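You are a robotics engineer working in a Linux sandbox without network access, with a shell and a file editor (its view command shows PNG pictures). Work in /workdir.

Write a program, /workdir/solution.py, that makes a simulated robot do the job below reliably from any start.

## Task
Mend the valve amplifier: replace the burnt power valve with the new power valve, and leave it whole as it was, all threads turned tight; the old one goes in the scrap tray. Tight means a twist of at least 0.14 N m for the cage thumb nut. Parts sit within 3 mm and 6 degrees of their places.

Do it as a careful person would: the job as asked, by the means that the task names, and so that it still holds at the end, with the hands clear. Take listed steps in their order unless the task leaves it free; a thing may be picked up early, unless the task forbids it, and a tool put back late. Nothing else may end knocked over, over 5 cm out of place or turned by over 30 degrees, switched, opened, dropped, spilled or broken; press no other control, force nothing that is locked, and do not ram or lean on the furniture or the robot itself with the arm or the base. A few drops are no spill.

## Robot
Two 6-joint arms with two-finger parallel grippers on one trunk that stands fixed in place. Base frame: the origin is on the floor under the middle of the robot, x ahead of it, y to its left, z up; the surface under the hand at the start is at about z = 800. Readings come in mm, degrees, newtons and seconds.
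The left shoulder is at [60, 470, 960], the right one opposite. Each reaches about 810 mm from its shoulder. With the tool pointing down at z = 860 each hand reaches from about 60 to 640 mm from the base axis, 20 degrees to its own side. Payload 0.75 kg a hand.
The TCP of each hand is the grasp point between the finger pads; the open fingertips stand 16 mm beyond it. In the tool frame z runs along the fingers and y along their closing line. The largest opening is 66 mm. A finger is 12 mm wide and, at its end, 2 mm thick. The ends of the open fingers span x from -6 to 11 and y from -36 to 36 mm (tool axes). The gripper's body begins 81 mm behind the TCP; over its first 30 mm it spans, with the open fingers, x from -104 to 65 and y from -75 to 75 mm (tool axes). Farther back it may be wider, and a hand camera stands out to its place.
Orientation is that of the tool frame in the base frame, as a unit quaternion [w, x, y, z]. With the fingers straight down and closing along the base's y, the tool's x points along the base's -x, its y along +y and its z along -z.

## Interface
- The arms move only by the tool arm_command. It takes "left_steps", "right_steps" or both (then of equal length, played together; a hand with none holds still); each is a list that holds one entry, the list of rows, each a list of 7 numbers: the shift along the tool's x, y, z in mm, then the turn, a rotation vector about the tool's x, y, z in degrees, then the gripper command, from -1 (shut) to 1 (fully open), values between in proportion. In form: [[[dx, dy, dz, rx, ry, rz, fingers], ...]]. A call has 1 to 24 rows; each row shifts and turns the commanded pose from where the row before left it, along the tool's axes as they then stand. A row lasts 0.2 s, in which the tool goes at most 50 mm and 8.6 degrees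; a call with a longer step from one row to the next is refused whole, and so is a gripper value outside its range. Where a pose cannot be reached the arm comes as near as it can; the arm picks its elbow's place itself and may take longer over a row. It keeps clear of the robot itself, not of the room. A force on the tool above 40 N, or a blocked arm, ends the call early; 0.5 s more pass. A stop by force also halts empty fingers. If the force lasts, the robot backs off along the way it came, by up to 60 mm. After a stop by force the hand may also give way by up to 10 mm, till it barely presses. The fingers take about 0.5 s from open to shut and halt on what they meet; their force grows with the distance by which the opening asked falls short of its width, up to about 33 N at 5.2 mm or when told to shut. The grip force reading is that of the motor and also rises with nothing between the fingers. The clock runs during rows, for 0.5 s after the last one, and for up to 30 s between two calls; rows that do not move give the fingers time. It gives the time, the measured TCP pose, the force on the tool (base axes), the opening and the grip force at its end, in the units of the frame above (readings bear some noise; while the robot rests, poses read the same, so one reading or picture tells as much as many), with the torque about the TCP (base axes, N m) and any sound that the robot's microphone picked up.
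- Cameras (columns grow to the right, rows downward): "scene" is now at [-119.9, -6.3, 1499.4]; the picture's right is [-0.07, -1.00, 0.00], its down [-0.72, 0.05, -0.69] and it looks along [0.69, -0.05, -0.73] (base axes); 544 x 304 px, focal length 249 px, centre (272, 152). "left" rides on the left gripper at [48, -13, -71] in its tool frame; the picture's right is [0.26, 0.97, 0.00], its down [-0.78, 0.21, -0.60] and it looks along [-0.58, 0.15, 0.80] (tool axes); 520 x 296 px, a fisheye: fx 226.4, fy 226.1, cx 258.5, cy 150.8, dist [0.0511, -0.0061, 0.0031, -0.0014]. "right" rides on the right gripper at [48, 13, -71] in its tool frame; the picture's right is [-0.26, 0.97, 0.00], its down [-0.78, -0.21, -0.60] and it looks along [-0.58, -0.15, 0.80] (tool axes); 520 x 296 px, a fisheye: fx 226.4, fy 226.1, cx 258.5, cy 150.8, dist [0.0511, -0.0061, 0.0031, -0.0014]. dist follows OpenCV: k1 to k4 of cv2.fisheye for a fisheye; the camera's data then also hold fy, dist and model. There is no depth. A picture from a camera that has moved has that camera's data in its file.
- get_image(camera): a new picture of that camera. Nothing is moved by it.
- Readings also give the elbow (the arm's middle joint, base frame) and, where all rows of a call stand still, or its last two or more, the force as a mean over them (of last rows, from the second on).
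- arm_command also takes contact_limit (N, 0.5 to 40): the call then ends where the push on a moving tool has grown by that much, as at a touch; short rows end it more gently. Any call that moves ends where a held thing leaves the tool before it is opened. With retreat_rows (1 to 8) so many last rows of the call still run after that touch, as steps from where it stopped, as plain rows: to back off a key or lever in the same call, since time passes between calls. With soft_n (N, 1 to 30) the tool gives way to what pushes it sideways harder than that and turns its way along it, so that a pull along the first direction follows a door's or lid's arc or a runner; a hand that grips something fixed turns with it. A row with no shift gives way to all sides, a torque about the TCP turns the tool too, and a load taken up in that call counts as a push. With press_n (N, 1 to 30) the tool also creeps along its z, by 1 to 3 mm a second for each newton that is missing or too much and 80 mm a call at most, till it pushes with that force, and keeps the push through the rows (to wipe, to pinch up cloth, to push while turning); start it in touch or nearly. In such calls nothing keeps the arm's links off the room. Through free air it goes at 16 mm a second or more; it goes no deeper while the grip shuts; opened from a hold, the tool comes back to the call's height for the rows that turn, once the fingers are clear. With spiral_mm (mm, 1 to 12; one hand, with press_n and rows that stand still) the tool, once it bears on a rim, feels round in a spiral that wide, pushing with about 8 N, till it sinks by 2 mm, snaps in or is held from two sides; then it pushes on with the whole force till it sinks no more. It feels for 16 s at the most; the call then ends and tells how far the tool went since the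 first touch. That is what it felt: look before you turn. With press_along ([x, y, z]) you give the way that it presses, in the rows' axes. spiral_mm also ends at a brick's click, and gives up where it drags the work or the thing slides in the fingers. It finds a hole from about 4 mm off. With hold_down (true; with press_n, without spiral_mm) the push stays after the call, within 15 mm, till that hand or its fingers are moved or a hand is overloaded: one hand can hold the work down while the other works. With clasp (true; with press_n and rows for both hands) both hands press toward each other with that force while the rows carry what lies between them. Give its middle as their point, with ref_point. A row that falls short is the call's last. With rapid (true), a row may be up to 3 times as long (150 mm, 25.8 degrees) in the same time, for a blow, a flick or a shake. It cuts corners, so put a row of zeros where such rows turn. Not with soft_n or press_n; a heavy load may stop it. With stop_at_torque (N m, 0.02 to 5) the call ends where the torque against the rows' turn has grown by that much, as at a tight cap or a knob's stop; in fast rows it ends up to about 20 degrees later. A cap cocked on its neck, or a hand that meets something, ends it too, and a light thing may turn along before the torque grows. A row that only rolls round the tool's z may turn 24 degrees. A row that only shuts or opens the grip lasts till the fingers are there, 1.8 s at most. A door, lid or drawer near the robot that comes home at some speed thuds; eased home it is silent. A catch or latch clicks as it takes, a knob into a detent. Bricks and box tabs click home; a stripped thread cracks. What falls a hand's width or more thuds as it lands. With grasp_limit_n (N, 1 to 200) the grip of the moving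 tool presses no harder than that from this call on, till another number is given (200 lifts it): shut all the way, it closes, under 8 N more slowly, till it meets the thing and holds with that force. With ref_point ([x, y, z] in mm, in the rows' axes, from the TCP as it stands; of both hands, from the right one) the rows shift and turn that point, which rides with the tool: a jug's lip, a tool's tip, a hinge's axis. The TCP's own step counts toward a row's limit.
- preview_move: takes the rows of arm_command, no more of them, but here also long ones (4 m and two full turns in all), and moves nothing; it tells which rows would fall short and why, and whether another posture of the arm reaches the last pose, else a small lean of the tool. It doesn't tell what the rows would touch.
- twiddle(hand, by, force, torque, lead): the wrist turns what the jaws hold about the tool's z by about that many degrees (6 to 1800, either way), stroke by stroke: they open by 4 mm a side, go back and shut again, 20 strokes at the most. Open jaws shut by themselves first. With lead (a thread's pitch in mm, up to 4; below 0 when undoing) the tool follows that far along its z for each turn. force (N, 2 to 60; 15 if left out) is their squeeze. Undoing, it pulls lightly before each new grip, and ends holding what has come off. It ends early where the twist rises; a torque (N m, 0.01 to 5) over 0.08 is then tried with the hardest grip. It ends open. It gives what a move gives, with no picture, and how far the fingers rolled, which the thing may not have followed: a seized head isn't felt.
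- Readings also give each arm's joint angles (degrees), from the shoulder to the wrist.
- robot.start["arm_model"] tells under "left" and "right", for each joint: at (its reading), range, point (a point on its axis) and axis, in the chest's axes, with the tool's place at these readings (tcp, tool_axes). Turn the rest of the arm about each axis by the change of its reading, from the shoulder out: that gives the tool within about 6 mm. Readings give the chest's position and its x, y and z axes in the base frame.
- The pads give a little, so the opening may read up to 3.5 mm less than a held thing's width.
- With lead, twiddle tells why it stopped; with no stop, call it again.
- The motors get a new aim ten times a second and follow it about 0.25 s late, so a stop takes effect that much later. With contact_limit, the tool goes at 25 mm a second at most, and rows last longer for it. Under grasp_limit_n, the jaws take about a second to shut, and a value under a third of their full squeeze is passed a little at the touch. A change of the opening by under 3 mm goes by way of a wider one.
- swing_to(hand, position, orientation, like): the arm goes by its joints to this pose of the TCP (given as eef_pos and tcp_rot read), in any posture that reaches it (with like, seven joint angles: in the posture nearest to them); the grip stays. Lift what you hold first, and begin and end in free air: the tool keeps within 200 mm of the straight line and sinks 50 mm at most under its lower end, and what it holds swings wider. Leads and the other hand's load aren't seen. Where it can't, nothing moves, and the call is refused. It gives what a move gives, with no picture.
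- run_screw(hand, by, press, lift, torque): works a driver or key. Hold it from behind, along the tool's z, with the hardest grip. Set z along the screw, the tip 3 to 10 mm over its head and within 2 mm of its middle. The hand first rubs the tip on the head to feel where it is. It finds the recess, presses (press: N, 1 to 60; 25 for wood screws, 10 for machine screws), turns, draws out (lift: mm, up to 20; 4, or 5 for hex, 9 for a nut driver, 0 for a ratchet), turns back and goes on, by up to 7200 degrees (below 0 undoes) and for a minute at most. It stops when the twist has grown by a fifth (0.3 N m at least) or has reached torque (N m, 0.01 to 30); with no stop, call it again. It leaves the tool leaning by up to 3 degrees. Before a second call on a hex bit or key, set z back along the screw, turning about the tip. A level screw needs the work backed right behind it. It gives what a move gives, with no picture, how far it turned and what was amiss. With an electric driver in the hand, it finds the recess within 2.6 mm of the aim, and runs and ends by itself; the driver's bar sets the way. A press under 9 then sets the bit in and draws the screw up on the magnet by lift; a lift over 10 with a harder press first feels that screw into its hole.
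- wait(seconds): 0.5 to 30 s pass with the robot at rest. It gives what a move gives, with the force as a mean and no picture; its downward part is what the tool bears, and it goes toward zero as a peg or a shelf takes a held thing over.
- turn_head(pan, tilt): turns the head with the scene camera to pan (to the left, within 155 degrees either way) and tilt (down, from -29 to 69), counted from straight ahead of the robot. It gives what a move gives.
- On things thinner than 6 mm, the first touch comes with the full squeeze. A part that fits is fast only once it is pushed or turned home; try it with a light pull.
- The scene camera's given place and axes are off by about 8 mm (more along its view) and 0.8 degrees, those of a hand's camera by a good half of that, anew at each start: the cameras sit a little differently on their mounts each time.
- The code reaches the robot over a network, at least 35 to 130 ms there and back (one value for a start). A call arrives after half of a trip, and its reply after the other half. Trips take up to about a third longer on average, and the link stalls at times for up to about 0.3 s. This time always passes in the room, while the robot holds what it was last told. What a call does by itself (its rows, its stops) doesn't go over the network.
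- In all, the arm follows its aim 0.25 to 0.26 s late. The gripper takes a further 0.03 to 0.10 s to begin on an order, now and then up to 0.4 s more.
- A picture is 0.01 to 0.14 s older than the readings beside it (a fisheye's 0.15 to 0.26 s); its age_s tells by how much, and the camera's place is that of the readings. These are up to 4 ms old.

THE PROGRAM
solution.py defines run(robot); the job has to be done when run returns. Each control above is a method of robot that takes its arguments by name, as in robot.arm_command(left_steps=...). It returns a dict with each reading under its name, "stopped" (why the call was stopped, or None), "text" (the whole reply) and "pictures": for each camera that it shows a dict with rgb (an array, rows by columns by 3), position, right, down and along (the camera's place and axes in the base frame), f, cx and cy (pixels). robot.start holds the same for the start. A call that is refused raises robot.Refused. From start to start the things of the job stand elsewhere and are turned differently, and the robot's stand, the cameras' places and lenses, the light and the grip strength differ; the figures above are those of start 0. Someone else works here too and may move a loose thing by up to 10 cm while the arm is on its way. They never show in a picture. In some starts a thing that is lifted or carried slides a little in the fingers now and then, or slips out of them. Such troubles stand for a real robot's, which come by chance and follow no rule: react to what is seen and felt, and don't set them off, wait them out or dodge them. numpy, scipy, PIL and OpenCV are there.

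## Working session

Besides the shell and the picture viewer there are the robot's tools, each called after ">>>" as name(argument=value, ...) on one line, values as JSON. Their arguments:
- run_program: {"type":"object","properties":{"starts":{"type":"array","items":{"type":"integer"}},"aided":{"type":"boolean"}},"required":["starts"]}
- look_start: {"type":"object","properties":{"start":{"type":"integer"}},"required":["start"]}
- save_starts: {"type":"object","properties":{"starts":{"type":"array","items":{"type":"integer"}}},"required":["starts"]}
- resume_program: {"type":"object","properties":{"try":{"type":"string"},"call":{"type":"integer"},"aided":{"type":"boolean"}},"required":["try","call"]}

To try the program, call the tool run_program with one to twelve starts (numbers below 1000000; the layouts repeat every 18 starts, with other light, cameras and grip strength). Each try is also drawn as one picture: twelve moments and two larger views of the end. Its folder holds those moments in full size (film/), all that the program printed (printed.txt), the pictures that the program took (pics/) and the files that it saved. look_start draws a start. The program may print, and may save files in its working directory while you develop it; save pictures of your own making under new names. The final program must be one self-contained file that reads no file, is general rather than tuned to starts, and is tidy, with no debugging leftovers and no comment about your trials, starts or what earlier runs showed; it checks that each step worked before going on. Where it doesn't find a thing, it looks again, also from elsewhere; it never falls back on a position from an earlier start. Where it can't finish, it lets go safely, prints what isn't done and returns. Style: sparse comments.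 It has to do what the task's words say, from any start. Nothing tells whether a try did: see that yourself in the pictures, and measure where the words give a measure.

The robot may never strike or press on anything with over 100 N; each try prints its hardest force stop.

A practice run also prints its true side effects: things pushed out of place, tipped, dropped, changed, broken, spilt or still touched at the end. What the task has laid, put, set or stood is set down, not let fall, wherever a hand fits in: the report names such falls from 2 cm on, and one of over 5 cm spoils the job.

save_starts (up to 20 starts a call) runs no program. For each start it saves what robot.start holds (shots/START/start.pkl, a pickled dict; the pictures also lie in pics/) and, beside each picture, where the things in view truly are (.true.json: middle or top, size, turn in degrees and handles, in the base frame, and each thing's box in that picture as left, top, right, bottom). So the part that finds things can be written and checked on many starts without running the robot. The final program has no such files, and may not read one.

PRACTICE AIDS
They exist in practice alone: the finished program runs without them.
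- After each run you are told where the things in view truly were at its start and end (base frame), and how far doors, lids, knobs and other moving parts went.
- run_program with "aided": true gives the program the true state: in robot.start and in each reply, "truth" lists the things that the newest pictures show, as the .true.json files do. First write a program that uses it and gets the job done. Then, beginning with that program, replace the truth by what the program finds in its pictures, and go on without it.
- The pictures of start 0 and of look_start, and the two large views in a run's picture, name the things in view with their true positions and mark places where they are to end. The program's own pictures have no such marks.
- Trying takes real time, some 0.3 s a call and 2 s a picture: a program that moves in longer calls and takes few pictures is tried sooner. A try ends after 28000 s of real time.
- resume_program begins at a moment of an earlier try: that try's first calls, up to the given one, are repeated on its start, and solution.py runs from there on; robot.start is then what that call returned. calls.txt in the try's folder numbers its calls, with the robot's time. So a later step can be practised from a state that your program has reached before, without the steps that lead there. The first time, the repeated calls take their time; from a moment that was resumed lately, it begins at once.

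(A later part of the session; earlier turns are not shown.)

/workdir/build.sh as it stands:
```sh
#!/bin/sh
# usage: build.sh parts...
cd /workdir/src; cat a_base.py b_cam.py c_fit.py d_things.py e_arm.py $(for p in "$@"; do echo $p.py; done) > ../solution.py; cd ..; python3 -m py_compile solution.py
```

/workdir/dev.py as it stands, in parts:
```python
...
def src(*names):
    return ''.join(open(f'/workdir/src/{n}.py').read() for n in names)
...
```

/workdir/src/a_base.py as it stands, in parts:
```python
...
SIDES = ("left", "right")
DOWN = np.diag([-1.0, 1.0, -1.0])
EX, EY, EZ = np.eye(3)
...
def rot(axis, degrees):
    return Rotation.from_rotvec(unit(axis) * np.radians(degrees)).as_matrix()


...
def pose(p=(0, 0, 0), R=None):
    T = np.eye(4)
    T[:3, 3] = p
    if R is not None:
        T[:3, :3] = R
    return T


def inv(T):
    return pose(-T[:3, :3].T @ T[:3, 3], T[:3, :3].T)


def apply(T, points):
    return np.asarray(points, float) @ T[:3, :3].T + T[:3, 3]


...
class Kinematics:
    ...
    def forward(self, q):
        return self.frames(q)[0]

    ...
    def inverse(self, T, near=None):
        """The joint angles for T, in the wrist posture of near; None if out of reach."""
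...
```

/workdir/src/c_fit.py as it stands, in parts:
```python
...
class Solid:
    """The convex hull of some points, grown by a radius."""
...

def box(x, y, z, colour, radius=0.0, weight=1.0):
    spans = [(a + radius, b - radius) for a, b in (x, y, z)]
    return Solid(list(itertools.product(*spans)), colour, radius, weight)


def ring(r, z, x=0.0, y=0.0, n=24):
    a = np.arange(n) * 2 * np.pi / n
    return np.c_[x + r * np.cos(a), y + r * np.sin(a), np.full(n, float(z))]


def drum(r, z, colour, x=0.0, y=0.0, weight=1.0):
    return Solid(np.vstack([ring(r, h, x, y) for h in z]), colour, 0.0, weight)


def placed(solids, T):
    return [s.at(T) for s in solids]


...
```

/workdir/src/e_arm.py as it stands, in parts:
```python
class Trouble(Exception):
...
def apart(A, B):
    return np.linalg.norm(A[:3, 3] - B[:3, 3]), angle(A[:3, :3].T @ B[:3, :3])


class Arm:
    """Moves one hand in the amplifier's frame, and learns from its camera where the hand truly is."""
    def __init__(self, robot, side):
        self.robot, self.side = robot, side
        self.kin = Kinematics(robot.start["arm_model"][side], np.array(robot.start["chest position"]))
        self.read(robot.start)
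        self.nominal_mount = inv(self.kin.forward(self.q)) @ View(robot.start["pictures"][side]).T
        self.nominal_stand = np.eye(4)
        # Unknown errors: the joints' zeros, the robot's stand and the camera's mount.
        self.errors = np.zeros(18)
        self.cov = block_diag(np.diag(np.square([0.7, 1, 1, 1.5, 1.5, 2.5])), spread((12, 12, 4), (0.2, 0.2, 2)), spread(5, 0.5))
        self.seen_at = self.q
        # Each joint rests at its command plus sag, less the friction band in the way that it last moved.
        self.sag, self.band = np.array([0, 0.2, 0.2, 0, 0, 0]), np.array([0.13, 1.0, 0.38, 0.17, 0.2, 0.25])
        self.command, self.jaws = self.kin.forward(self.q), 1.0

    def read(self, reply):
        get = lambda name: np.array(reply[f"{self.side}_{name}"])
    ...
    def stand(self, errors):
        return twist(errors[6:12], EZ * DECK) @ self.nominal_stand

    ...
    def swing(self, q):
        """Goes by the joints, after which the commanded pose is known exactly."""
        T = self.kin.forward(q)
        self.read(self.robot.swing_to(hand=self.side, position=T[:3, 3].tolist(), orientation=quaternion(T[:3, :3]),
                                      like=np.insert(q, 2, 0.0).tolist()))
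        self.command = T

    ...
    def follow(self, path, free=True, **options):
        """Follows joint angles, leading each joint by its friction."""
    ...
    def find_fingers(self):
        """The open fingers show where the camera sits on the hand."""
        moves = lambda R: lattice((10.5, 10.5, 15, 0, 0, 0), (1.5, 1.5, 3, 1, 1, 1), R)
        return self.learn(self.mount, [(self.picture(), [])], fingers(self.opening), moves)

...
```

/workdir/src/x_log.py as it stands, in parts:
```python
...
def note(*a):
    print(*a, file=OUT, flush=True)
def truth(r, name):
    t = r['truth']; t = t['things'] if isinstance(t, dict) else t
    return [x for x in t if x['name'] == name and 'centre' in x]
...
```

View /workdir/tmp/a.png

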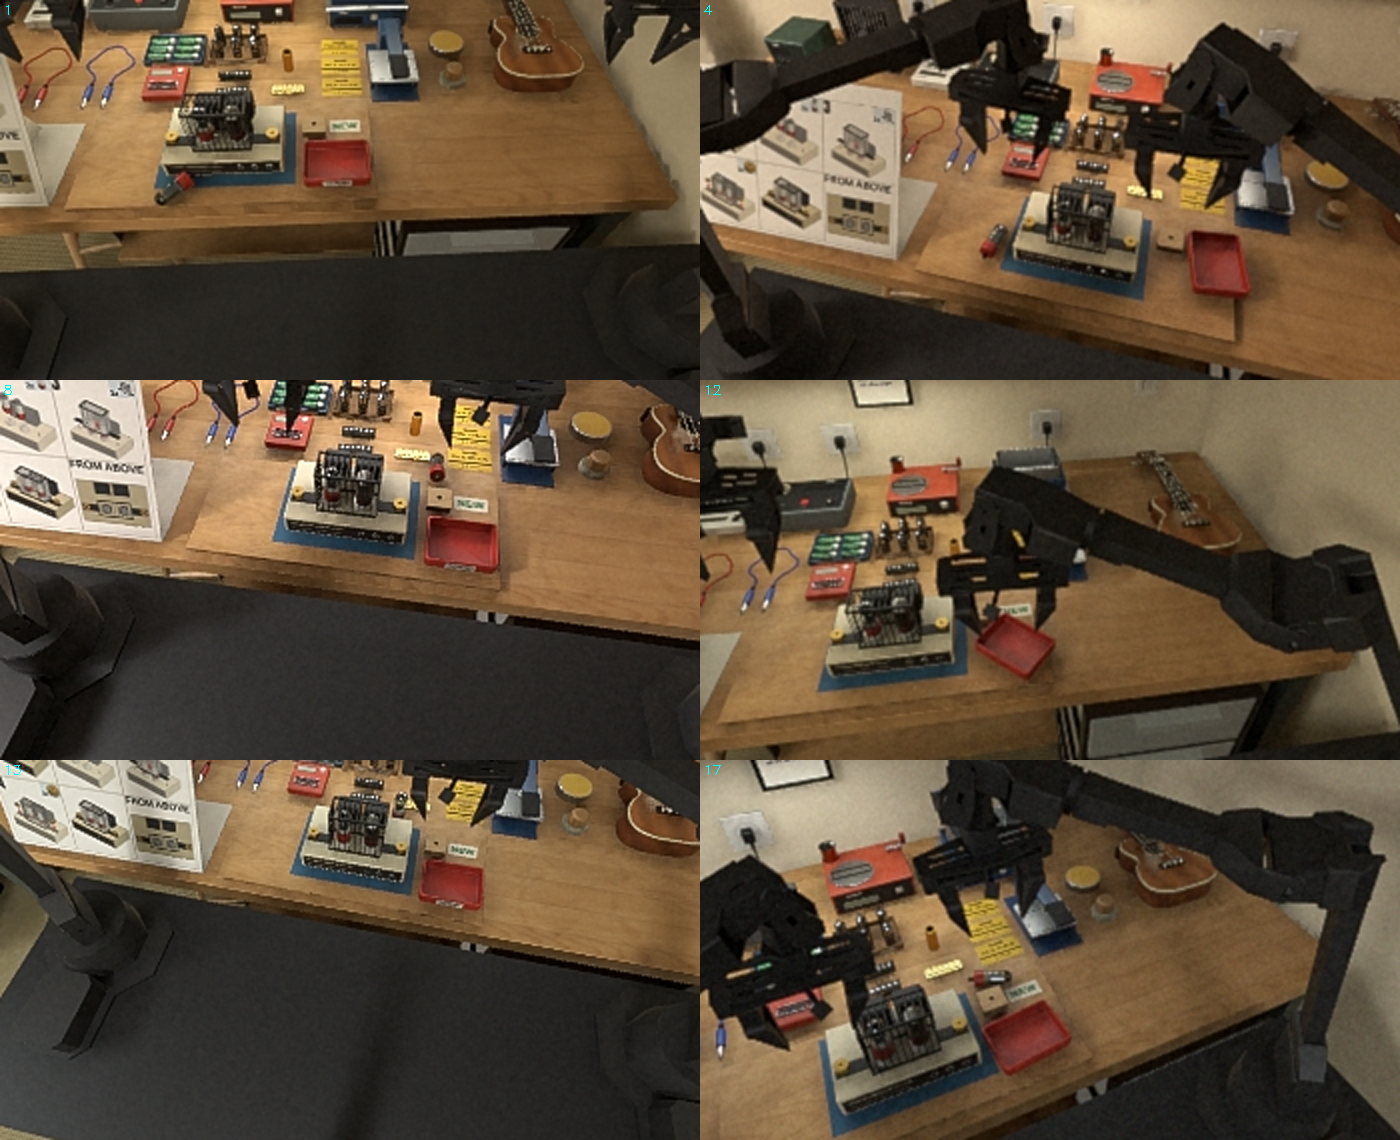

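```bash
cd /workdir; cp src/d_things.py src/x_old_things.py
python3 - <<'E'
s=open('src/c_fit.py').read()
s=s.replace('''def placed(solids, T):''','''def can(x, y, z, r, colour):
    """A box with a flat bottom and otherwise rounded."""
    levels = (0, z[0]), (0, z[1] - r), (0.8, z[1] - 0.28 * r), (1.4, z[1])
    corners = itertools.product((x[0] + r, x[1] - r), (y[0] + r, y[1] - r))
    return Solid(np.vstack([ring(r * np.cos(t), h, a, b, 12) for a, b in corners for t, h in levels]), colour)


def dome(r, z, colour, weight=1.0):
    rings = [ring(r * np.cos(t), z[1] - r + r * np.sin(t), n=16) for t in (0, 0.4, 0.8, 1.15, 1.45)]
    return Solid(np.vstack([ring(r, z[0], n=16)] + rings), colour, 0.0, weight)


def shell(solids, step):
    """Points all over the solids' surfaces."""
    points = [s.points for s in solids]
    for s in solids:
        for corners in s.points[ConvexHull(s.points).simplices]:
            n = int(np.ptp(corners, axis=0).max() / step * 1.5) + 1
            points.append(np.array([(i, j, n - i - j) for i in range(n + 1) for j in range(n + 1 - i)]) @ corners / n)
    points = np.vstack(points)
    first = np.unique((points / step).round(), axis=0, return_index=True)[1]
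    return points[np.union1d(first, np.arange(sum(len(s.points) for s in solids)))]


def placed(solids, T):''')
s=s.replace('''def drum(r, z, colour, x=0.0, y=0.0, weight=1.0):
    return Solid(np.vstack([ring(r, h, x, y) for h in z]), colour, 0.0, weight)''','''def drum(r, z, colour=None, x=0.0, y=0.0, weight=1.0, n=24):
    return Solid(np.vstack([ring(r, h, x, y, n) for h in z]), colour, 0.0, weight)''')
s=s.replace("def box(x, y, z, colour, radius","def box(x, y, z, colour=None, radius")
open('src/c_fit.py','w').write(s)
s=open('src/a_base.py').read()
s=s.replace('''def inv(T):''','''def spin(degrees, axis=EZ):
    return pose(R=rot(axis, degrees))


def raised(T, mm):
    return pose(EZ * mm) @ T


def inv(T):''')
open('src/a_base.py','w').write(s)
E
cat > src/d_things.py <<'E'


# Sizes in mm. The amplifier's frame has its origin on the floor under the cage and its y along the row of valves.
BENCH, BOARD, DECK, FOOT, SEAT = 800.0, 809.0, 852.3, 856.3, 854.3
STUDS, SOCKETS = (-88.0, 88.0), (-27.0, 27.0)
TIP, PAD = 16.0, 3.3

GROUND = [box((-105, 115), (-270, 270), (BENCH, BOARD - 0.4), "wood", weight=0),
          box((-130, 500), (-700, 700), (BENCH - 20, BENCH), weight=0)]
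MAT = box((-71, 103.5), (-125, 125), (BOARD - 0.4, BOARD - 0.1), "blue")
AMPLIFIER = [box((-47.1, 85), (-104.5, 104.5), (BOARD, DECK), "cream", 4.5),
             box((-47, -46), (-99.8, 99.8), (813.4, 847.3), "dark"),
             can((33.9, 81.7), (4.3, 51.7), (DECK, 897), 5, "dark"),
             can((33.9, 81.7), (-51.7, -4.3), (DECK, 897), 5, "dark")]
FITTINGS = [drum(16.8, (850, 865.2), "white", 0, y) for y in SOCKETS] + [drum(2, (850, 861.5), None, 0, y, n=6) for y in STUDS]
HOLDER = box((38, 82), (-182, -138), (BOARD, 825), "wood", weight=0)
WALLS = GROUND + [HOLDER, box((-47.1, 85), (-104.5, 104.5), (BOARD, DECK)), box((33.9, 81.7), (-51.7, 51.7), (DECK, 897)),
                  box((-17, 17), (-44, 44), (DECK, 865.2)), box((-2, 2), (-90, 90), (DECK, 861.5)),
                  box((-95, 105), (288, 620), (BENCH, 1068)), box((135, 310), (-365, -295), (BENCH, 895))]


def fingers(opening):
    solids = []
    for s in (-1, 1):
        def side(points):
            return (np.array(points, float) + (0, opening / 2, 0)) * (1, s, 1)
        blade = [(x, y, TIP) for x in (-1.6, 8.2) for y in (0, 1.6)] + [(x, y, -54) for x in (-26.4, 22.7) for y in (6.8, 29.7)]
        knuckle = np.vstack([ring(9.7, y, 17.6, -50.7, 32) for y in (6.8, 25.5)])[:, [0, 2, 1]]
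        slide = [(x, y, z) for x, z in ((25.3, -80), (25.3, -53), (-24, -44), (-24, -80)) for y in (5.8, 27.5)]
        solids += [Solid(side(blade), "dark"), Solid(side(knuckle), "dark", weight=0.5), Solid(side(slide), "dark", weight=0)]
    return solids


JAWS = shell(fingers(20)[::3] + fingers(20)[2::3], 8)
PALM = shell([box((-40, 35), (-75, 75), (-140, -81)), box((-104, -30), (-26, 26), (-135, -81)),
              box((30, 66), (-25, 25), (-111, -66)), drum(35, (-200, -140), n=8)], 14)

# solids: what shows, the most telling first. hulls: the room that it takes. rests: how it can lie on a flat surface.
# turns: the turns about its z that leave it the same. grips: poses of the tool on it, each with a cost.
Shape = namedtuple("Shape", "solids hulls rests turns grips width force")


def grip_at(z, lean, roll=0, depth=0):
    """The tool leaning over a thing's axis, with the camera lowered for a positive lean."""
    return pose(EZ * z, rot(EZ, roll) @ rot(EY, -lean) @ DOWN) @ pose((-PAD, 0, -depth))


def frames():
    bars = []
    for z, s in itertools.product(((0, 6), (88.2, 93.9)), (-1, 1)):
        bars += [box(sorted((s * 26.2, s * 23.2)), (-52, 52), z, "dark"), box((-26.2, 26.2), sorted((s * 52, s * 49)), z, "dark")]
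    return bars


FEET = [box((-11, 11), y, (0, 4), "dark") for y in ((-100, -51), (51, 100))]
ROUND = range(0, 360, 15)
CAGE = Shape(frames() + FEET, [box((-26.2, 26.2), (-52, 52), (0, 93.9), "dark")] + FEET, [pose()], [0],
             [(grip_at(84, lean, roll), abs(lean + 8) / 30) for lean in (-30, -15, 0, 15, 30) for roll in (-90, 90)], 51.1, 200)
NUT = Shape([drum(10.8, (4, 14.2), "brass")], [drum(11, (0, 14.2), "brass", n=12)], [pose()], ROUND,
            [(grip_at(21.6, 0), 0)], 20.6, 200)
VALVE = Shape([drum(14.85, (11, 29), "red"), drum(3.4, (0.5, 11), "dark", n=12), dome(13, (29, 79), None, 0)],
              [drum(15, (11, 30), n=12), drum(13.4, (30, 79), n=8), drum(3.6, (0, 11), n=6)],
              [pose(), pose((0, 0, 14.3), rot(EY, 92)) @ pose((0, 0, -39.5))], ROUND,
              [(grip_at(z, lean, depth=6), abs(lean - 55) / 40 + abs(z - 48) / 15) for z in (48, 56)
               for lean in (-60, -30, 0, 30, 45, 62, 75, 90, 115, 135, 142)], 25.9, 20)
TRAY = Shape([box((-60, 60), (-45, 45), (0, 25), "red")],
             [box((-60, 60), (-45, 45), (0, 4), "red")] + [box(x, (-45, 45), (0, 25), "red") for x in ((-60, -55), (55, 60))] +
             [box((-60, 60), y, (0, 25), "red") for y in ((-45, -40), (40, 45))], [pose()], [0, 180], [], 0, 0)
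E
cat > src/f_bench.py <<'E'


class Thing:
    def __init__(self, name, shape, T=None):
        self.name, self.shape, self.T = name, shape, T
        self.shell = shell(shape.hulls, 8)
        self.arm = self.held = None

    @property
    def middle(self):
        return apply(self.T, self.shell.mean(0))


class Obstacles:
    def __init__(self, solids):
        self.planes = np.vstack([s.planes for s in solids]).astype(np.float32)
        self.starts = np.cumsum([0] + [len(s.planes) for s in solids[:-1]])

    def distance(self, points):
        heights = self.planes[:, :3] @ points.T.astype(np.float32) + self.planes[:, 3:]
        return np.maximum.reduceat(heights, self.starts).min(0)

    def room(self, arm, q, opening, load=None, extra=0.0):
        """The least gap round the hand, its load and the forearm, as a share of the gap that is needed there."""
        T, joints, _ = arm.kin.frames(q + arm.errors[:6])
        hand = np.vstack([JAWS + np.outer(np.sign(JAWS[:, 1]), EY) * (opening / 2 - 10), PALM])
        needed = 1.2 + 0.08 * (TIP - hand[:, 2])
        if load is not None:
            hand, needed = np.vstack([hand, load]), np.r_[needed, np.full(len(load), 3.0)]
        points = np.vstack([apply(T, hand), np.linspace(joints[2], joints[3], 8)])
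        return (self.distance(apply(arm.stand(arm.errors), points)) / (np.r_[needed, np.full(8, 60)] + extra)).min()


class Bench:
    """What stands where, and how the hands get about among it. One hand is out at a time."""

    def __init__(self, robot):
        self.robot = robot
        self.arms = [Arm(robot, side) for side in SIDES]
        self.things = []

    def standing(self, but=()):
        return [t for t in self.things if t.T is not None and t.arm is None and t not in but]

    def hulls(self, but=()):
        return [s for t in self.standing(but) for s in placed(t.shape.hulls, t.T)]

    def obstacles(self, but=()):
        return Obstacles(WALLS + self.hulls(but))

    def load(self, arm):
        return next((apply(t.held, t.shell) for t in self.things if t.arm is arm), None)

    def route(self, arm, q):
        """A way by the joints, with the shoulder lifted on the way by as much as it takes."""
        obstacles, load = self.obstacles(), self.load(arm)
        room = lambda joints, extra=0: obstacles.room(arm, joints, arm.opening, load, extra)
        least = min(1.0, room(arm.q) - 0.1, room(q) - 0.1)
        t = np.linspace(0, 1, 41)[:, None]
        for lift in (0, 3, 6, 10, 14, 19, 25, 32, 40):
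            path = arm.q + (3 - 2 * t) * t * t * (q - arm.q) - lift * np.sqrt(np.abs(np.sin(np.pi * t))) * np.eye(6)[1]
            steps = np.abs(np.diff(path, axis=0)) @ (8, 8, 7, 4, 4, 2)
            along = np.r_[0, np.cumsum(steps)]
            extra = np.minimum(0.12 * np.minimum(along, along[-1] - along), 15)
            if all(room(p, e) >= least for p, e in zip(path, extra)):
                count = int(along[-1] / 45) + 2
                marks = np.r_[0.3, 1:count, count - 0.3, count] / count * along[-1]
                return np.array([np.interp(marks, along, column) for column in path.T]).T
        raise Trouble(f"there is no free way for the {arm.side} hand")

    def hop(self, arm, q):
        stopped = arm.follow(self.route(arm, q))
        if stopped:
            raise Trouble(f"the {arm.side} hand was stopped: {stopped}")

    def park(self, arm):
        if np.abs(arm.q - arm.home).max() > 5:
            self.hop(arm, arm.home)

    def bring(self, arm, T):
        for other in self.arms:
            if other is not arm:
                self.park(other)
        self.hop(arm, arm.joints(T))

    def effort(self, arm, T, opening, obstacles, load=None):
        """How awkward a pose of the tool is; infinite if it is out of reach or blocked."""
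        q = arm.joints(T)
        margin = arm.kin.margin(q)
        room = obstacles.room(arm, q, opening, load) if margin > 1 else 0
        return np.inf if room < 1 else 4 / margin + 1 / room

    def look(self, arm, but=()):
        held = [s for t in self.things if t.arm is arm for s in placed(t.shape.hulls, t.held)]
        return arm.look(AMPLIFIER, GROUND + [MAT] + FITTINGS + self.hulls(but), held)

    def peek(self, point, distance, arms=None, unlike=(), but=()):
        """Looks at a point from the handiest side that differs from the given directions."""
        obstacles, options = self.obstacles(), []
        screens = Obstacles(WALLS + self.hulls(but))
        for arm, yaw, tilt in itertools.product(arms or self.arms, range(0, 360, 20), (-25, -10, 5, 20)):
            R = rot(EZ, yaw) @ rot(EY, -tilt) @ DOWN
            along = R @ arm.nominal_mount[:3, 2]
            T = pose(point - distance * along - R @ arm.nominal_mount[:3, 3], R)
            q = arm.joints(T)
            if arm.kin.margin(q) > 4 and obstacles.room(arm, q, arm.opening, self.load(arm), 12) > 1:
                hidden = screens.distance(point - np.outer(np.arange(20, distance, 10), along)).min() < 8
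                cost = np.abs(q - arm.q).sum() / 300 + abs(tilt + 8) / 40 + 3 * hidden + 4 * sum(max(along @ d - 0.75, 0) for d in unlike) * 3
                options.append((cost + any(o is not arm and np.abs(o.q - o.home).max() > 5 for o in self.arms), arm, T))
        if not options:
            return self.peek(point, distance + 50, arms, unlike, but) if distance < 500 else None
        _, arm, T = min(options, key=lambda option: option[0])
        self.bring(arm, T)
        return self.look(arm, but)
E
python3 - <<'E'
s=open('/workdir/src/e_arm.py').read()
s=s.replace('''        self.command, self.jaws = self.kin.forward(self.q), 1.0
''','''        self.command, self.jaws = self.kin.forward(self.q), 1.0
        self.home = self.kin.inverse(pose((215, np.sign(self.kin.shoulder[1]) * 370, 1120), DOWN))
''')
open('/workdir/src/e_arm.py','w').write(s)
E
cat > src/x_survey.py <<'E'
RESUME = None
def true_pose(t, c, shape):
    centre = np.array(t['centre']) - c
    R = rot(EZ, t['yaw']) @ rot(EY, t['tilt'])
    return pose(centre, R) @ pose((0, 0, -t['size'][2] / 2))
def run(robot):
    b = Bench(robot)
    c = np.array(truth(robot.start, 'valve cage')[0]['centre']); c[2] = 0
    for a in b.arms:
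        a.nominal_stand = pose(-c); a.swing(a.q)
    cage = Thing('cage', CAGE, pose((0, 0, DECK)))
    b.things = [cage] + [Thing('nut', NUT, pose((0, y, FOOT))) for y in STUDS]
    for a in b.arms:
        b.park(a); note(a.side, 'fingers', a.find_fingers(), a.errors[12:15], np.degrees(a.errors[15:]), a.found.share, a.found.count)
    robot.turn_head(pan=0, tilt=48); r = robot.get_image(camera='scene')
    vs = [t for t in truth(r, 'power valve') + truth(robot.start, 'power valve') if np.hypot(*(np.array(t['centre']) - c)[:2]) > 40]
    for a in b.arms:
        v = b.peek(np.array((20, 0, DECK)), 270, [a]); b.peek(np.array((20, 0, DECK)), 270, [a], [v.T[:3, 2]])
    for p in ((0, -200), (150, -170), (-90, -50), (-60, 150), (160, 60)):
        note('peek', p); b.peek(np.array(p + (815,)), 290)
    t = truth(r, 'scrap tray')[0]; p = np.array(t['centre']) - c
    v = b.peek(p, 200); note('tray')
    if vs:
        p = np.array(vs[0]['centre']) - c; note('valve', p, vs[0]); b.things.append(Thing('v', VALVE, true_pose(vs[0], c, VALVE))); seen = []
        for d in (190, 150, 150):
            v = b.peek(p, d, None, seen, b.things[-1:]); seen.append(v.T[:3, 2])
    robot.turn_head(pan=150, tilt=-20)
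E
./build.sh f_bench x_survey x_log && cat > t.py <<'E'
from dev import *
import time
exec(src('a_base','b_cam','c_fit','d_things','e_arm','f_bench'))
print(len(JAWS),len(PALM))
class R: start=pickle.load(open('shots/0/start.pkl','rb'))
b=Bench(R)
for a in b.arms: a.nominal_stand=pose((-355,-80,0))
t=time.time(); p=b.route(b.arms[0],b.arms[0].home); print(time.time()-t,len(p)); print([b.arms[0].kin.forward(q)[:3,3] for q in p])
import json
for s in (1,2,3,4): print([t for t in json.load(open(f'shots/{s}/pics/000_scene.true.json'))['things'] if t['name']=='power valve'][1:])
E
python3 t.py
```

```text
388 438
0.0253446102142334 20
[array([ 318.54,  158.77, 1047.94]), array([ 317.05,  168.04, 1053.7 ]), array([ 314.48,  181.28, 1061.54]), array([ 311.41,  194.49, 1068.9 ]), array([ 307.83,  207.63, 1075.77]), array([ 303.77,  220.67, 1082.17]), array([ 299.23,  233.59, 1088.07]), array([ 294.24,  246.36, 1093.47]), array([ 288.81,  258.95, 1098.38]), array([ 282.96,  271.34, 1102.78]), array([ 276.71,  283.5 , 1106.69]), array([ 270.08,  295.41, 1110.09]), array([ 263.09,  307.05, 1113.  ]), array([ 255.77,  318.39, 1115.4 ]), array([ 248.14,  329.41, 1117.3 ]), array([ 240.21,  340.1 , 1118.71]), array([ 232.03,  350.44, 1119.63]), array([ 223.62,  360.41, 1120.05]), array([ 217.61,  367.16, 1120.07]), array([ 215.,  370., 1120.])]
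[{'name': 'power valve', 'centre': [326.0, 260.0, 824.0], 'size': [30.0, 30.0, 79.0], 'yaw': -135.0, 'tilt': 92, 'foot_top_z': [807.0, 840.0], 'box': [177, 156, 198, 173]}]
[{'name': 'power valve', 'centre': [411.0, -200.0, 823.0], 'size': [30.0, 30.0, 79.0], 'yaw': 170.0, 'tilt': 92, 'foot_top_z': [804.0, 842.0], 'box': [291, 94, 309, 101]}]
[{'name': 'power valve', 'centre': [325.0, 37.0, 824.0], 'size': [30.0, 30.0, 79.0], 'yaw': -171.0, 'tilt': 92, 'foot_top_z': [807.0, 840.0], 'box': [278, 208, 298, 216]}]
[{'name': 'power valve', 'centre': [330.0, 229.0, 824.0], 'size': [30.0, 30.0, 79.0], 'yaw': 81.0, 'tilt': 92, 'foot_top_z': [807.0, 840.0], 'box': [240, 182, 254, 200]}]
```

```bash
cd /workdir; python3 - <<'E'
s=open('src/f_bench.py').read()
old=s[s.index("            steps = np.abs(np.diff(path"):s.index("                marks = ")]
new='''            poses = [arm.kin.forward(p) for p in path]
            along = np.r_[0, np.cumsum([np.hypot(*np.multiply(apart(A, B), (1, 4.5))) for A, B in zip(poses, poses[1:])])]
            extra = np.minimum(0.2 * np.minimum(along, along[-1] - along), 15)
            if all(room(p, e) >= least for p, e in zip(path, extra)):
                count = int(along[-1] / 33) + 2
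'''
open('src/f_bench.py','w').write(s.replace(old,new))
E
./build.sh f_bench x_survey x_log
```

```text
(no output)
```

>>> run_program(starts=[1,4,6,8,9,12,13,17], aided=true)

```text
start 1: the program ran to its end; ended at 53 s after 29 calls; force stops 0; side effects: none; picture: runs/016_start1/film.png
truly, at the start (base frame, mm): valve cage middle [405.0, 180.0, 900.0], turned -90.0 degrees; power valve middle [405.0, 207.0, 895.0], turned -90.0 degrees; power valve middle [326.0, 260.0, 824.0], turned -135.0 degrees; cage thumb nut middle [405.0, 268.0, 864.0], turned -90.0 degrees; cage thumb nut middle [405.0, 92.0, 864.0], turned -90.0 degrees; burnt power valve middle [405.0, 153.0, 895.0], turned -90.0 degrees; scrap tray top [370.0, -20.0, 813.0], turned -90.0 degrees; valve amplifier middle [425.0, 180.0, 854.0], turned -90.0 degrees; felt polishing pad middle [600.0, -280.0, 820.0], turned -90.0 degrees; ukulele middle [780.0, -460.0, 831.0], turned -90.0 degrees; amplifier service board middle [410.0, 180.0, 812.0], turned -90.0 degrees; ukulele c string middle [768.0, -454.0, 860.0], slid to -0.0 (shut 0.0, open 2.0); pick punch lever middle [603.0, -150.0, 880.0], turned to -0.0 degrees (shut 0.0, open 10.0); ukulele g string middle [768.0, -442.0, 860.0], slid to -0.0 (shut 0.0, open 2.0); cell tester middle [600.0, 330.0, 814.0], turned -90.0 degrees; wax tin middle [710.0, -285.0, 810.0], turned -90.0 degrees
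truly, at the end (base frame, mm): valve cage middle [405.0, 180.0, 900.0], turned -90.0 degrees; power valve middle [405.0, 207.0, 895.0], turned -90.0 degrees; power valve middle [326.0, 260.0, 824.0], turned -135.0 degrees; cage thumb nut middle [405.0, 268.0, 864.0], turned -90.0 degrees; cage thumb nut middle [405.0, 92.0, 864.0], turned -90.0 degrees; burnt power valve middle [405.0, 153.0, 895.0], turned -90.0 degrees; scrap tray top [370.0, -20.0, 813.0], turned -90.0 degrees; valve amplifier middle [425.0, 180.0, 854.0], turned -90.0 degrees; amplifier service board middle [410.0, 180.0, 812.0], turned -90.0 degrees; pickup bobbin middle [575.0, 190.0, 807.0], turned -87.0 degrees; pickup bobbin middle [625.0, 190.0, 807.0], turned -88.0 degrees; cell tester test button middle [627.0, 302.0, 824.0], slid to -0.0 (shut 0.0, open 3.0); cell tester middle [600.0, 330.0, 814.0], turned -90.0 degrees; guitar bridge middle [580.0, 75.0, 806.0], turned -90.0 degrees; amplifier valve middle [694.0, 190.0, 829.0], turned -90.0 degrees; amplifier valve middle [694.0, 230.0, 829.0], turned -90.0 degrees
truly, parts that move: ukulele c string slides from 0 (shut) to 2 (open) mm: -0 at the start, -0 to -0 on the way, -0 at the end; pick punch lever turns from 0 (shut) to 10 (open) degrees: -0 at the start, -0 to -0 on the way, -0 at the end; ukulele g string slides from 0 (shut) to 2 (open) mm: -0 at the start, -0 to -0 on the way, -0 at the end; cell tester test button slides from 0 (shut) to 3 (open) mm: -0 at the start, -0 to -0 on the way, -0 at the end
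Traceback (most recent call last):
  File "solution.py", line 878, in run
    _run(p)
    ~~~~^^^
  File "solution.py", line 821, in run
    t = truth(r, 'scrap tray')[0]; p = np.array(t['centre']) - c
        ~~~~~~~~~~~~~~~~~~~~~~^^^
IndexError: list index out of range

start 4: the program ran to its end; ended at 80 s after 38 calls; force stops 0; side effects: none; picture: runs/016_start4/film.png
truly, at the start (base frame, mm): valve cage middle [355.0, 80.0, 900.0], turned -90.0 degrees; power valve middle [355.0, 107.0, 895.0], turned -90.0 degrees; power valve middle [330.0, 229.0, 824.0], turned 81.0 degrees; cage thumb nut middle [355.0, 168.0, 864.0], turned -90.0 degrees; cage thumb nut middle [355.0, -8.0, 864.0], turned -90.0 degrees; burnt power valve middle [355.0, 53.0, 895.0], turned -90.0 degrees; scrap tray top [381.0, -160.0, 813.0], turned 6.0 degrees; valve amplifier middle [375.0, 80.0, 854.0], turned -90.0 degrees; scrap tray middle [381.0, -160.0, 821.0], turned 6.0 degrees; amplifier service board middle [360.0, 80.0, 812.0], turned -90.0 degrees; pickup bobbin middle [525.0, 90.0, 807.0], turned -87.0 degrees; cell tester middle [550.0, 230.0, 814.0], turned -90.0 degrees; guitar bridge middle [530.0, -25.0, 806.0], turned -90.0 degrees; plastic card middle [540.0, -140.0, 801.0], turned -89.0 degrees; pick punch lever middle [553.0, -250.0, 880.0], turned to -0.0 degrees (shut 0.0, open 10.0); jack plug middle [518.0, 350.0, 807.0], turned -90.0 degrees
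truly, at the end (base frame, mm): valve cage middle [355.0, 80.0, 900.0], turned -90.0 degrees; power valve middle [355.0, 107.0, 895.0], turned -90.0 degrees; power valve middle [330.0, 229.0, 824.0], turned 81.0 degrees; cage thumb nut middle [355.0, 168.0, 864.0], turned -90.0 degrees; cage thumb nut middle [355.0, -8.0, 864.0], turned -90.0 degrees; burnt power valve middle [355.0, 53.0, 895.0], turned -90.0 degrees; scrap tray top [381.0, -160.0, 813.0], turned 6.0 degrees; valve amplifier middle [375.0, 80.0, 854.0], turned -90.0 degrees; amplifier service board middle [360.0, 80.0, 812.0], turned -90.0 degrees; cell tester middle [550.0, 230.0, 814.0], turned -90.0 degrees; pickup bobbin middle [525.0, 90.0, 807.0], turned -87.0 degrees; pickup bobbin middle [575.0, 90.0, 807.0], turned -88.0 degrees; guitar bridge middle [530.0, -25.0, 806.0], turned -90.0 degrees; amplifier leaflet middle [356.0, 602.0, 933.0], turned -89.0 degrees; amplifier valve middle [686.0, 50.0, 829.0], turned -90.0 degrees; scrap tray middle [381.0, -160.0, 821.0], turned 6.0 degrees
truly, parts that move: pick punch lever turns from 0 (shut) to 10 (open) degrees: -0 at the start, -0 to -0 on the way, -0 at the end; cell tester test button slides from 0 (shut) to 3 (open) mm: -0 at the start, -0 to -0 on the way, -0 at the end

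start 6: the program ran to its end; ended at 73 s after 37 calls; force stops 0; side effects: none; picture: runs/016_start6/film.png
truly, at the start (base frame, mm): valve cage middle [355.0, 80.0, 900.0], turned -90.0 degrees; power valve middle [355.0, 107.0, 895.0], turned -90.0 degrees; power valve middle [490.0, -17.0, 839.0], turned 122.0 degrees; cage thumb nut middle [355.0, 168.0, 864.0], turned -90.0 degrees; cage thumb nut middle [355.0, -8.0, 864.0], turned -90.0 degrees; burnt power valve middle [355.0, 53.0, 895.0], turned -90.0 degrees; scrap tray top [320.0, -120.0, 813.0], turned -90.0 degrees; scrap tray middle [320.0, -120.0, 821.0], turned -90.0 degrees; valve amplifier middle [375.0, 80.0, 854.0], turned -90.0 degrees; amplifier service board middle [360.0, 80.0, 812.0], turned -90.0 degrees; pick punch lever middle [553.0, -250.0, 880.0], turned to -0.0 degrees (shut 0.0, open 10.0); cell tester middle [550.0, 230.0, 814.0], turned -90.0 degrees; plastic card middle [540.0, -140.0, 801.0], turned -89.0 degrees; jack plug middle [518.0, 350.0, 807.0], turned -90.0 degrees; guitar bridge middle [530.0, -25.0, 806.0], turned -90.0 degrees; jack plug middle [518.0, 390.0, 807.0], turned -90.0 degrees
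truly, at the end (base frame, mm): valve cage middle [355.0, 80.0, 900.0], turned -90.0 degrees; power valve middle [355.0, 107.0, 895.0], turned -90.0 degrees; power valve middle [490.0, -17.0, 839.0], turned 122.0 degrees; cage thumb nut middle [355.0, 168.0, 864.0], turned -90.0 degrees; cage thumb nut middle [355.0, -8.0, 864.0], turned -90.0 degrees; burnt power valve middle [355.0, 53.0, 895.0], turned -90.0 degrees; scrap tray top [320.0, -120.0, 813.0], turned -90.0 degrees; guitar bridge middle [530.0, -25.0, 806.0], turned -90.0 degrees; plastic card middle [540.0, -140.0, 801.0], turned -89.0 degrees; brass slide middle [600.0, -25.0, 825.0], turned -90.0 degrees; plastic card middle [605.0, -140.0, 801.0], turned -91.0 degrees; pickup bobbin middle [525.0, 90.0, 807.0], turned -87.0 degrees; pickup bobbin middle [575.0, 90.0, 807.0], turned -88.0 degrees; amplifier valve middle [644.0, 50.0, 829.0], turned -90.0 degrees; pick punch lever middle [553.0, -250.0, 880.0], turned to -0.0 degrees (shut 0.0, open 10.0); plastic card middle [670.0, -140.0, 801.0], turned -92.0 degrees
truly, parts that move: pick punch lever turns from 0 (shut) to 10 (open) degrees: -0 at the start, -0 to -0 on the way, -0 at the end; cell tester test button slides from 0 (shut) to 3 (open) mm: -0 at the start, -0 to -0 on the way, -0 at the end

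start 8: the program ran to its end; ended at 80 s after 38 calls; force stops 0; side effects: none; picture: runs/016_start8/film.png
truly, at the start (base frame, mm): valve cage middle [355.0, 80.0, 900.0], turned -90.0 degrees; power valve middle [355.0, 107.0, 895.0], turned -90.0 degrees; power valve middle [492.0, -74.0, 819.0], turned 72.0 degrees; cage thumb nut middle [355.0, 168.0, 864.0], turned -90.0 degrees; cage thumb nut middle [355.0, -8.0, 864.0], turned -90.0 degrees; burnt power valve middle [355.0, 53.0, 895.0], turned -90.0 degrees; scrap tray top [320.0, -120.0, 813.0], turned -90.0 degrees; scrap tray middle [320.0, -120.0, 821.0], turned -90.0 degrees; valve amplifier middle [375.0, 80.0, 854.0], turned -90.0 degrees; amplifier service board middle [360.0, 80.0, 812.0], turned -90.0 degrees; pick punch lever middle [553.0, -250.0, 880.0], turned to -0.0 degrees (shut 0.0, open 10.0); guitar bridge middle [530.0, -25.0, 806.0], turned -90.0 degrees; plastic card middle [540.0, -140.0, 801.0], turned -89.0 degrees; brass slide middle [600.0, -25.0, 825.0], turned -90.0 degrees; pickup bobbin middle [525.0, 90.0, 807.0], turned -87.0 degrees; cell tester middle [550.0, 230.0, 814.0], turned -90.0 degrees
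truly, at the end (base frame, mm): valve cage middle [355.0, 80.0, 900.0], turned -90.0 degrees; power valve middle [355.0, 107.0, 895.0], turned -90.0 degrees; power valve middle [492.0, -74.0, 819.0], turned 72.0 degrees; cage thumb nut middle [355.0, 168.0, 864.0], turned -90.0 degrees; cage thumb nut middle [355.0, -8.0, 864.0], turned -90.0 degrees; burnt power valve middle [355.0, 53.0, 895.0], turned -90.0 degrees; scrap tray top [320.0, -120.0, 813.0], turned -90.0 degrees; guitar bridge middle [530.0, -25.0, 806.0], turned -90.0 degrees; brass slide middle [600.0, -25.0, 825.0], turned -90.0 degrees; valve amplifier middle [375.0, 80.0, 854.0], turned -90.0 degrees; plastic card middle [540.0, -140.0, 801.0], turned -89.0 degrees; pickup bobbin middle [525.0, 90.0, 807.0], turned -87.0 degrees; amplifier service board middle [360.0, 80.0, 812.0], turned -90.0 degrees; scrap tray middle [320.0, -120.0, 821.0], turned -90.0 degrees; pickup bobbin middle [575.0, 90.0, 807.0], turned -88.0 degrees; plastic card middle [605.0, -140.0, 801.0], turned -91.0 degrees
truly, parts that move: pick punch lever turns from 0 (shut) to 10 (open) degrees: -0 at the start, -0 to -0 on the way, -0 at the end; cell tester test button slides from 0 (shut) to 3 (open) mm: -0 at the start, -0 to -0 on the way, -0 at the end

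start 9: the program ran to its end; ended at 55 s after 29 calls; force stops 0; side effects: none; picture: runs/016_start9/film.png
truly, at the start (base frame, mm): valve cage middle [355.0, 180.0, 900.0], turned -90.0 degrees; power valve middle [355.0, 207.0, 895.0], turned -90.0 degrees; power valve middle [521.0, 14.0, 815.0], turned 27.0 degrees; cage thumb nut middle [355.0, 268.0, 864.0], turned -90.0 degrees; cage thumb nut middle [355.0, 92.0, 864.0], turned -90.0 degrees; burnt power valve middle [355.0, 153.0, 895.0], turned -90.0 degrees; scrap tray top [320.0, -20.0, 813.0], turned -90.0 degrees; scrap tray middle [320.0, -20.0, 821.0], turned -90.0 degrees; valve amplifier middle [375.0, 180.0, 854.0], turned -90.0 degrees; amplifier service board middle [360.0, 180.0, 812.0], turned -90.0 degrees; pick punch lever middle [553.0, -150.0, 880.0], turned to -0.0 degrees (shut 0.0, open 10.0); plastic card middle [540.0, -40.0, 801.0], turned -89.0 degrees; guitar bridge middle [530.0, 75.0, 806.0], turned -90.0 degrees; brass slide middle [600.0, 75.0, 825.0], turned -90.0 degrees; plastic card middle [605.0, -40.0, 801.0], turned -91.0 degrees; pickup bobbin middle [525.0, 190.0, 807.0], turned -87.0 degrees
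truly, at the end (base frame, mm): valve cage middle [355.0, 180.0, 900.0], turned -90.0 degrees; power valve middle [355.0, 207.0, 895.0], turned -90.0 degrees; power valve middle [521.0, 14.0, 815.0], turned 27.0 degrees; cage thumb nut middle [355.0, 268.0, 864.0], turned -90.0 degrees; cage thumb nut middle [355.0, 92.0, 864.0], turned -90.0 degrees; burnt power valve middle [355.0, 153.0, 895.0], turned -90.0 degrees; scrap tray top [320.0, -20.0, 813.0], turned -90.0 degrees; valve amplifier middle [375.0, 180.0, 854.0], turned -90.0 degrees; amplifier service board middle [360.0, 180.0, 812.0], turned -90.0 degrees; pickup bobbin middle [525.0, 190.0, 807.0], turned -87.0 degrees; cell tester test button middle [577.0, 302.0, 824.0], slid to -0.0 (shut 0.0, open 3.0); cell tester middle [550.0, 330.0, 814.0], turned -90.0 degrees; pickup bobbin middle [575.0, 190.0, 807.0], turned -88.0 degrees; guitar bridge middle [530.0, 75.0, 806.0], turned -90.0 degrees; amplifier valve middle [644.0, 230.0, 829.0], turned -90.0 degrees; amplifier valve middle [644.0, 190.0, 829.0], turned -90.0 degrees
truly, parts that move: pick punch lever turns from 0 (shut) to 10 (open) degrees: -0 at the start, -0 to -0 on the way, -0 at the end; cell tester test button slides from 0 (shut) to 3 (open) mm: -0 at the start, -0 to -0 on the way, -0 at the end
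Traceback (most recent call last):
  File "solution.py", line 878, in run
    _run(p)
    ~~~~^^^
  File "solution.py", line 821, in run
    t = truth(r, 'scrap tray')[0]; p = np.array(t['centre']) - c
        ~~~~~~~~~~~~~~~~~~~~~~^^^
IndexError: list index out of range

start 12: the program ran to its end; ended at 58 s after 30 calls; force stops 0; side effects: none; picture: runs/016_start12/film.png
truly, at the start (base frame, mm): valve cage middle [455.0, 180.0, 900.0], turned -90.0 degrees; power valve middle [455.0, 207.0, 895.0], turned -90.0 degrees; power valve middle [674.0, -59.0, 815.0], turned -9.0 degrees; cage thumb nut middle [455.0, 268.0, 864.0], turned -90.0 degrees; cage thumb nut middle [455.0, 92.0, 864.0], turned -90.0 degrees; burnt power valve middle [455.0, 153.0, 895.0], turned -90.0 degrees; scrap tray top [427.0, -31.0, 813.0], turned 47.0 degrees; scrap tray middle [427.0, -31.0, 821.0], turned 47.0 degrees; valve amplifier middle [475.0, 180.0, 854.0], turned -90.0 degrees; amplifier service board middle [460.0, 180.0, 812.0], turned -90.0 degrees; pick punch lever middle [653.0, -150.0, 880.0], turned to -0.0 degrees (shut 0.0, open 10.0); guitar bridge middle [630.0, 75.0, 806.0], turned -90.0 degrees; plastic card middle [640.0, -40.0, 801.0], turned -89.0 degrees
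truly, at the end (base frame, mm): valve cage middle [455.0, 180.0, 900.0], turned -90.0 degrees; power valve middle [455.0, 207.0, 895.0], turned -90.0 degrees; power valve middle [674.0, -59.0, 815.0], turned -9.0 degrees; cage thumb nut middle [455.0, 268.0, 864.0], turned -90.0 degrees; cage thumb nut middle [455.0, 92.0, 864.0], turned -90.0 degrees; burnt power valve middle [455.0, 153.0, 895.0], turned -90.0 degrees; scrap tray top [427.0, -31.0, 813.0], turned 47.0 degrees; valve amplifier middle [475.0, 180.0, 854.0], turned -90.0 degrees; amplifier service board middle [460.0, 180.0, 812.0], turned -90.0 degrees; pickup bobbin middle [625.0, 190.0, 807.0], turned -87.0 degrees; cell tester middle [650.0, 330.0, 814.0], turned -90.0 degrees; cell tester test button middle [677.0, 302.0, 824.0], slid to -0.0 (shut 0.0, open 3.0); pickup bobbin middle [675.0, 190.0, 807.0], turned -88.0 degrees; amplifier valve middle [744.0, 230.0, 829.0], turned -90.0 degrees; guitar bridge middle [630.0, 75.0, 806.0], turned -90.0 degrees; amplifier valve middle [744.0, 190.0, 829.0], turned -90.0 degrees
truly, parts that move: pick punch lever turns from 0 (shut) to 10 (open) degrees: -0 at the start, -0 to -0 on the way, -0 at the end; cell tester test button slides from 0 (shut) to 3 (open) mm: -0 at the start, -0 to -0 on the way, -0 at the end
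Traceback (most recent call last):
  File "solution.py", line 878, in run
    _run(p)
    ~~~~^^^
  File "solution.py", line 821, in run
    t = truth(r, 'scrap tray')[0]; p = np.array(t['centre']) - c
        ~~~~~~~~~~~~~~~~~~~~~~^^^
IndexError: list index out of range

start 13: the program ran to its end; ended at 68 s after 37 calls; force stops 0; side effects: none; picture: runs/016_start13/film.png
truly, at the start (base frame, mm): valve cage middle [355.0, 80.0, 900.0], turned -90.0 degrees; power valve middle [355.0, 107.0, 895.0], turned -90.0 degrees; power valve middle [482.0, 9.0, 839.0], turned 127.0 degrees; cage thumb nut middle [355.0, 168.0, 864.0], turned -90.0 degrees; cage thumb nut middle [355.0, -8.0, 864.0], turned -90.0 degrees; burnt power valve middle [355.0, 53.0, 895.0], turned -90.0 degrees; scrap tray top [320.0, -120.0, 813.0], turned -90.0 degrees; scrap tray middle [320.0, -120.0, 821.0], turned -90.0 degrees; valve amplifier middle [375.0, 80.0, 854.0], turned -90.0 degrees; amplifier service board middle [360.0, 80.0, 812.0], turned -90.0 degrees; cell tester middle [550.0, 230.0, 814.0], turned -90.0 degrees; guitar bridge middle [530.0, -25.0, 806.0], turned -90.0 degrees; jack plug middle [518.0, 350.0, 807.0], turned -90.0 degrees; pickup bobbin middle [525.0, 90.0, 807.0], turned -87.0 degrees; plastic card middle [540.0, -140.0, 801.0], turned -89.0 degrees; jack plug middle [518.0, 390.0, 807.0], turned -90.0 degrees
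truly, at the end (base frame, mm): valve cage middle [355.0, 80.0, 900.0], turned -90.0 degrees; power valve middle [355.0, 107.0, 895.0], turned -90.0 degrees; power valve middle [482.0, 9.0, 839.0], turned 127.0 degrees; cage thumb nut middle [355.0, 168.0, 864.0], turned -90.0 degrees; cage thumb nut middle [355.0, -8.0, 864.0], turned -90.0 degrees; burnt power valve middle [355.0, 53.0, 895.0], turned -90.0 degrees; guitar bridge middle [530.0, -25.0, 806.0], turned -90.0 degrees; brass slide middle [600.0, -25.0, 825.0], turned -90.0 degrees; valve amplifier middle [375.0, 80.0, 854.0], turned -90.0 degrees; pickup bobbin middle [525.0, 90.0, 807.0], turned -87.0 degrees; plastic card middle [540.0, -140.0, 801.0], turned -89.0 degrees; amplifier service board middle [360.0, 80.0, 812.0], turned -90.0 degrees; pickup bobbin middle [575.0, 90.0, 807.0], turned -88.0 degrees; scrap tray middle [320.0, -120.0, 821.0], turned -90.0 degrees; plastic card middle [605.0, -140.0, 801.0], turned -91.0 degrees; amplifier valve middle [644.0, 50.0, 829.0], turned -90.0 degrees
truly, parts that move: pick punch lever turns from 0 (shut) to 10 (open) degrees: -0 at the start, -0 to -0 on the way, -0 at the end; cell tester test button slides from 0 (shut) to 3 (open) mm: -0 at the start, -0 to -0 on the way, -0 at the end

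start 17: the program ran to its end; ended at 75 s after 37 calls; force stops 0; side effects: none; picture: runs/016_start17/film.png
truly, at the start (base frame, mm): valve cage middle [355.0, -20.0, 900.0], turned -90.0 degrees; power valve middle [355.0, 7.0, 895.0], turned -90.0 degrees; power valve middle [460.0, -193.0, 824.0], turned -19.0 degrees; cage thumb nut middle [355.0, 68.0, 864.0], turned -90.0 degrees; cage thumb nut middle [355.0, -108.0, 864.0], turned -90.0 degrees; burnt power valve middle [355.0, -47.0, 895.0], turned -90.0 degrees; scrap tray top [321.0, -205.0, 813.0], turned 97.0 degrees; valve amplifier middle [375.0, -20.0, 854.0], turned -90.0 degrees; amplifier service board middle [360.0, -20.0, 812.0], turned -90.0 degrees; scrap tray middle [321.0, -205.0, 821.0], turned 97.0 degrees; pickup bobbin middle [525.0, -10.0, 807.0], turned -87.0 degrees; cell tester middle [550.0, 130.0, 814.0], turned -90.0 degrees; guitar bridge middle [530.0, -125.0, 806.0], turned -90.0 degrees; pick punch lever middle [553.0, -350.0, 880.0], turned to -0.0 degrees (shut 0.0, open 10.0); pickup bobbin middle [575.0, -10.0, 807.0], turned -88.0 degrees; plastic card middle [540.0, -240.0, 801.0], turned -89.0 degrees
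truly, at the end (base frame, mm): valve cage middle [355.0, -20.0, 900.0], turned -90.0 degrees; power valve middle [355.0, 7.0, 895.0], turned -90.0 degrees; power valve middle [460.0, -193.0, 824.0], turned -19.0 degrees; cage thumb nut middle [355.0, 68.0, 864.0], turned -90.0 degrees; cage thumb nut middle [355.0, -108.0, 864.0], turned -90.0 degrees; burnt power valve middle [355.0, -47.0, 895.0], turned -90.0 degrees; guitar bridge middle [530.0, -125.0, 806.0], turned -90.0 degrees; plastic card middle [540.0, -240.0, 801.0], turned -89.0 degrees; brass slide middle [600.0, -125.0, 825.0], turned -90.0 degrees; plastic card middle [605.0, -240.0, 801.0], turned -91.0 degrees; pickup bobbin middle [525.0, -10.0, 807.0], turned -87.0 degrees; valve amplifier middle [375.0, -20.0, 854.0], turned -90.0 degrees; scrap tray middle [321.0, -205.0, 821.0], turned 97.0 degrees; pickup bobbin middle [575.0, -10.0, 807.0], turned -88.0 degrees; amplifier valve middle [644.0, -50.0, 829.0], turned -90.0 degrees; amplifier service board middle [360.0, -20.0, 812.0], turned -90.0 degrees
truly, parts that move: pick punch lever turns from 0 (shut) to 10 (open) degrees: -0 at the start, -0 to -0 on the way, -0 at the end; cell tester test button slides from 0 (shut) to 3 (open) mm: -0 at the start, -0 to -0 on the way, -0 at the end; ultrasonic cleaner start button slides from 0 (shut) to 3 (open) mm: -0 at the start, -0 to -0 on the way, -0 at the end
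```

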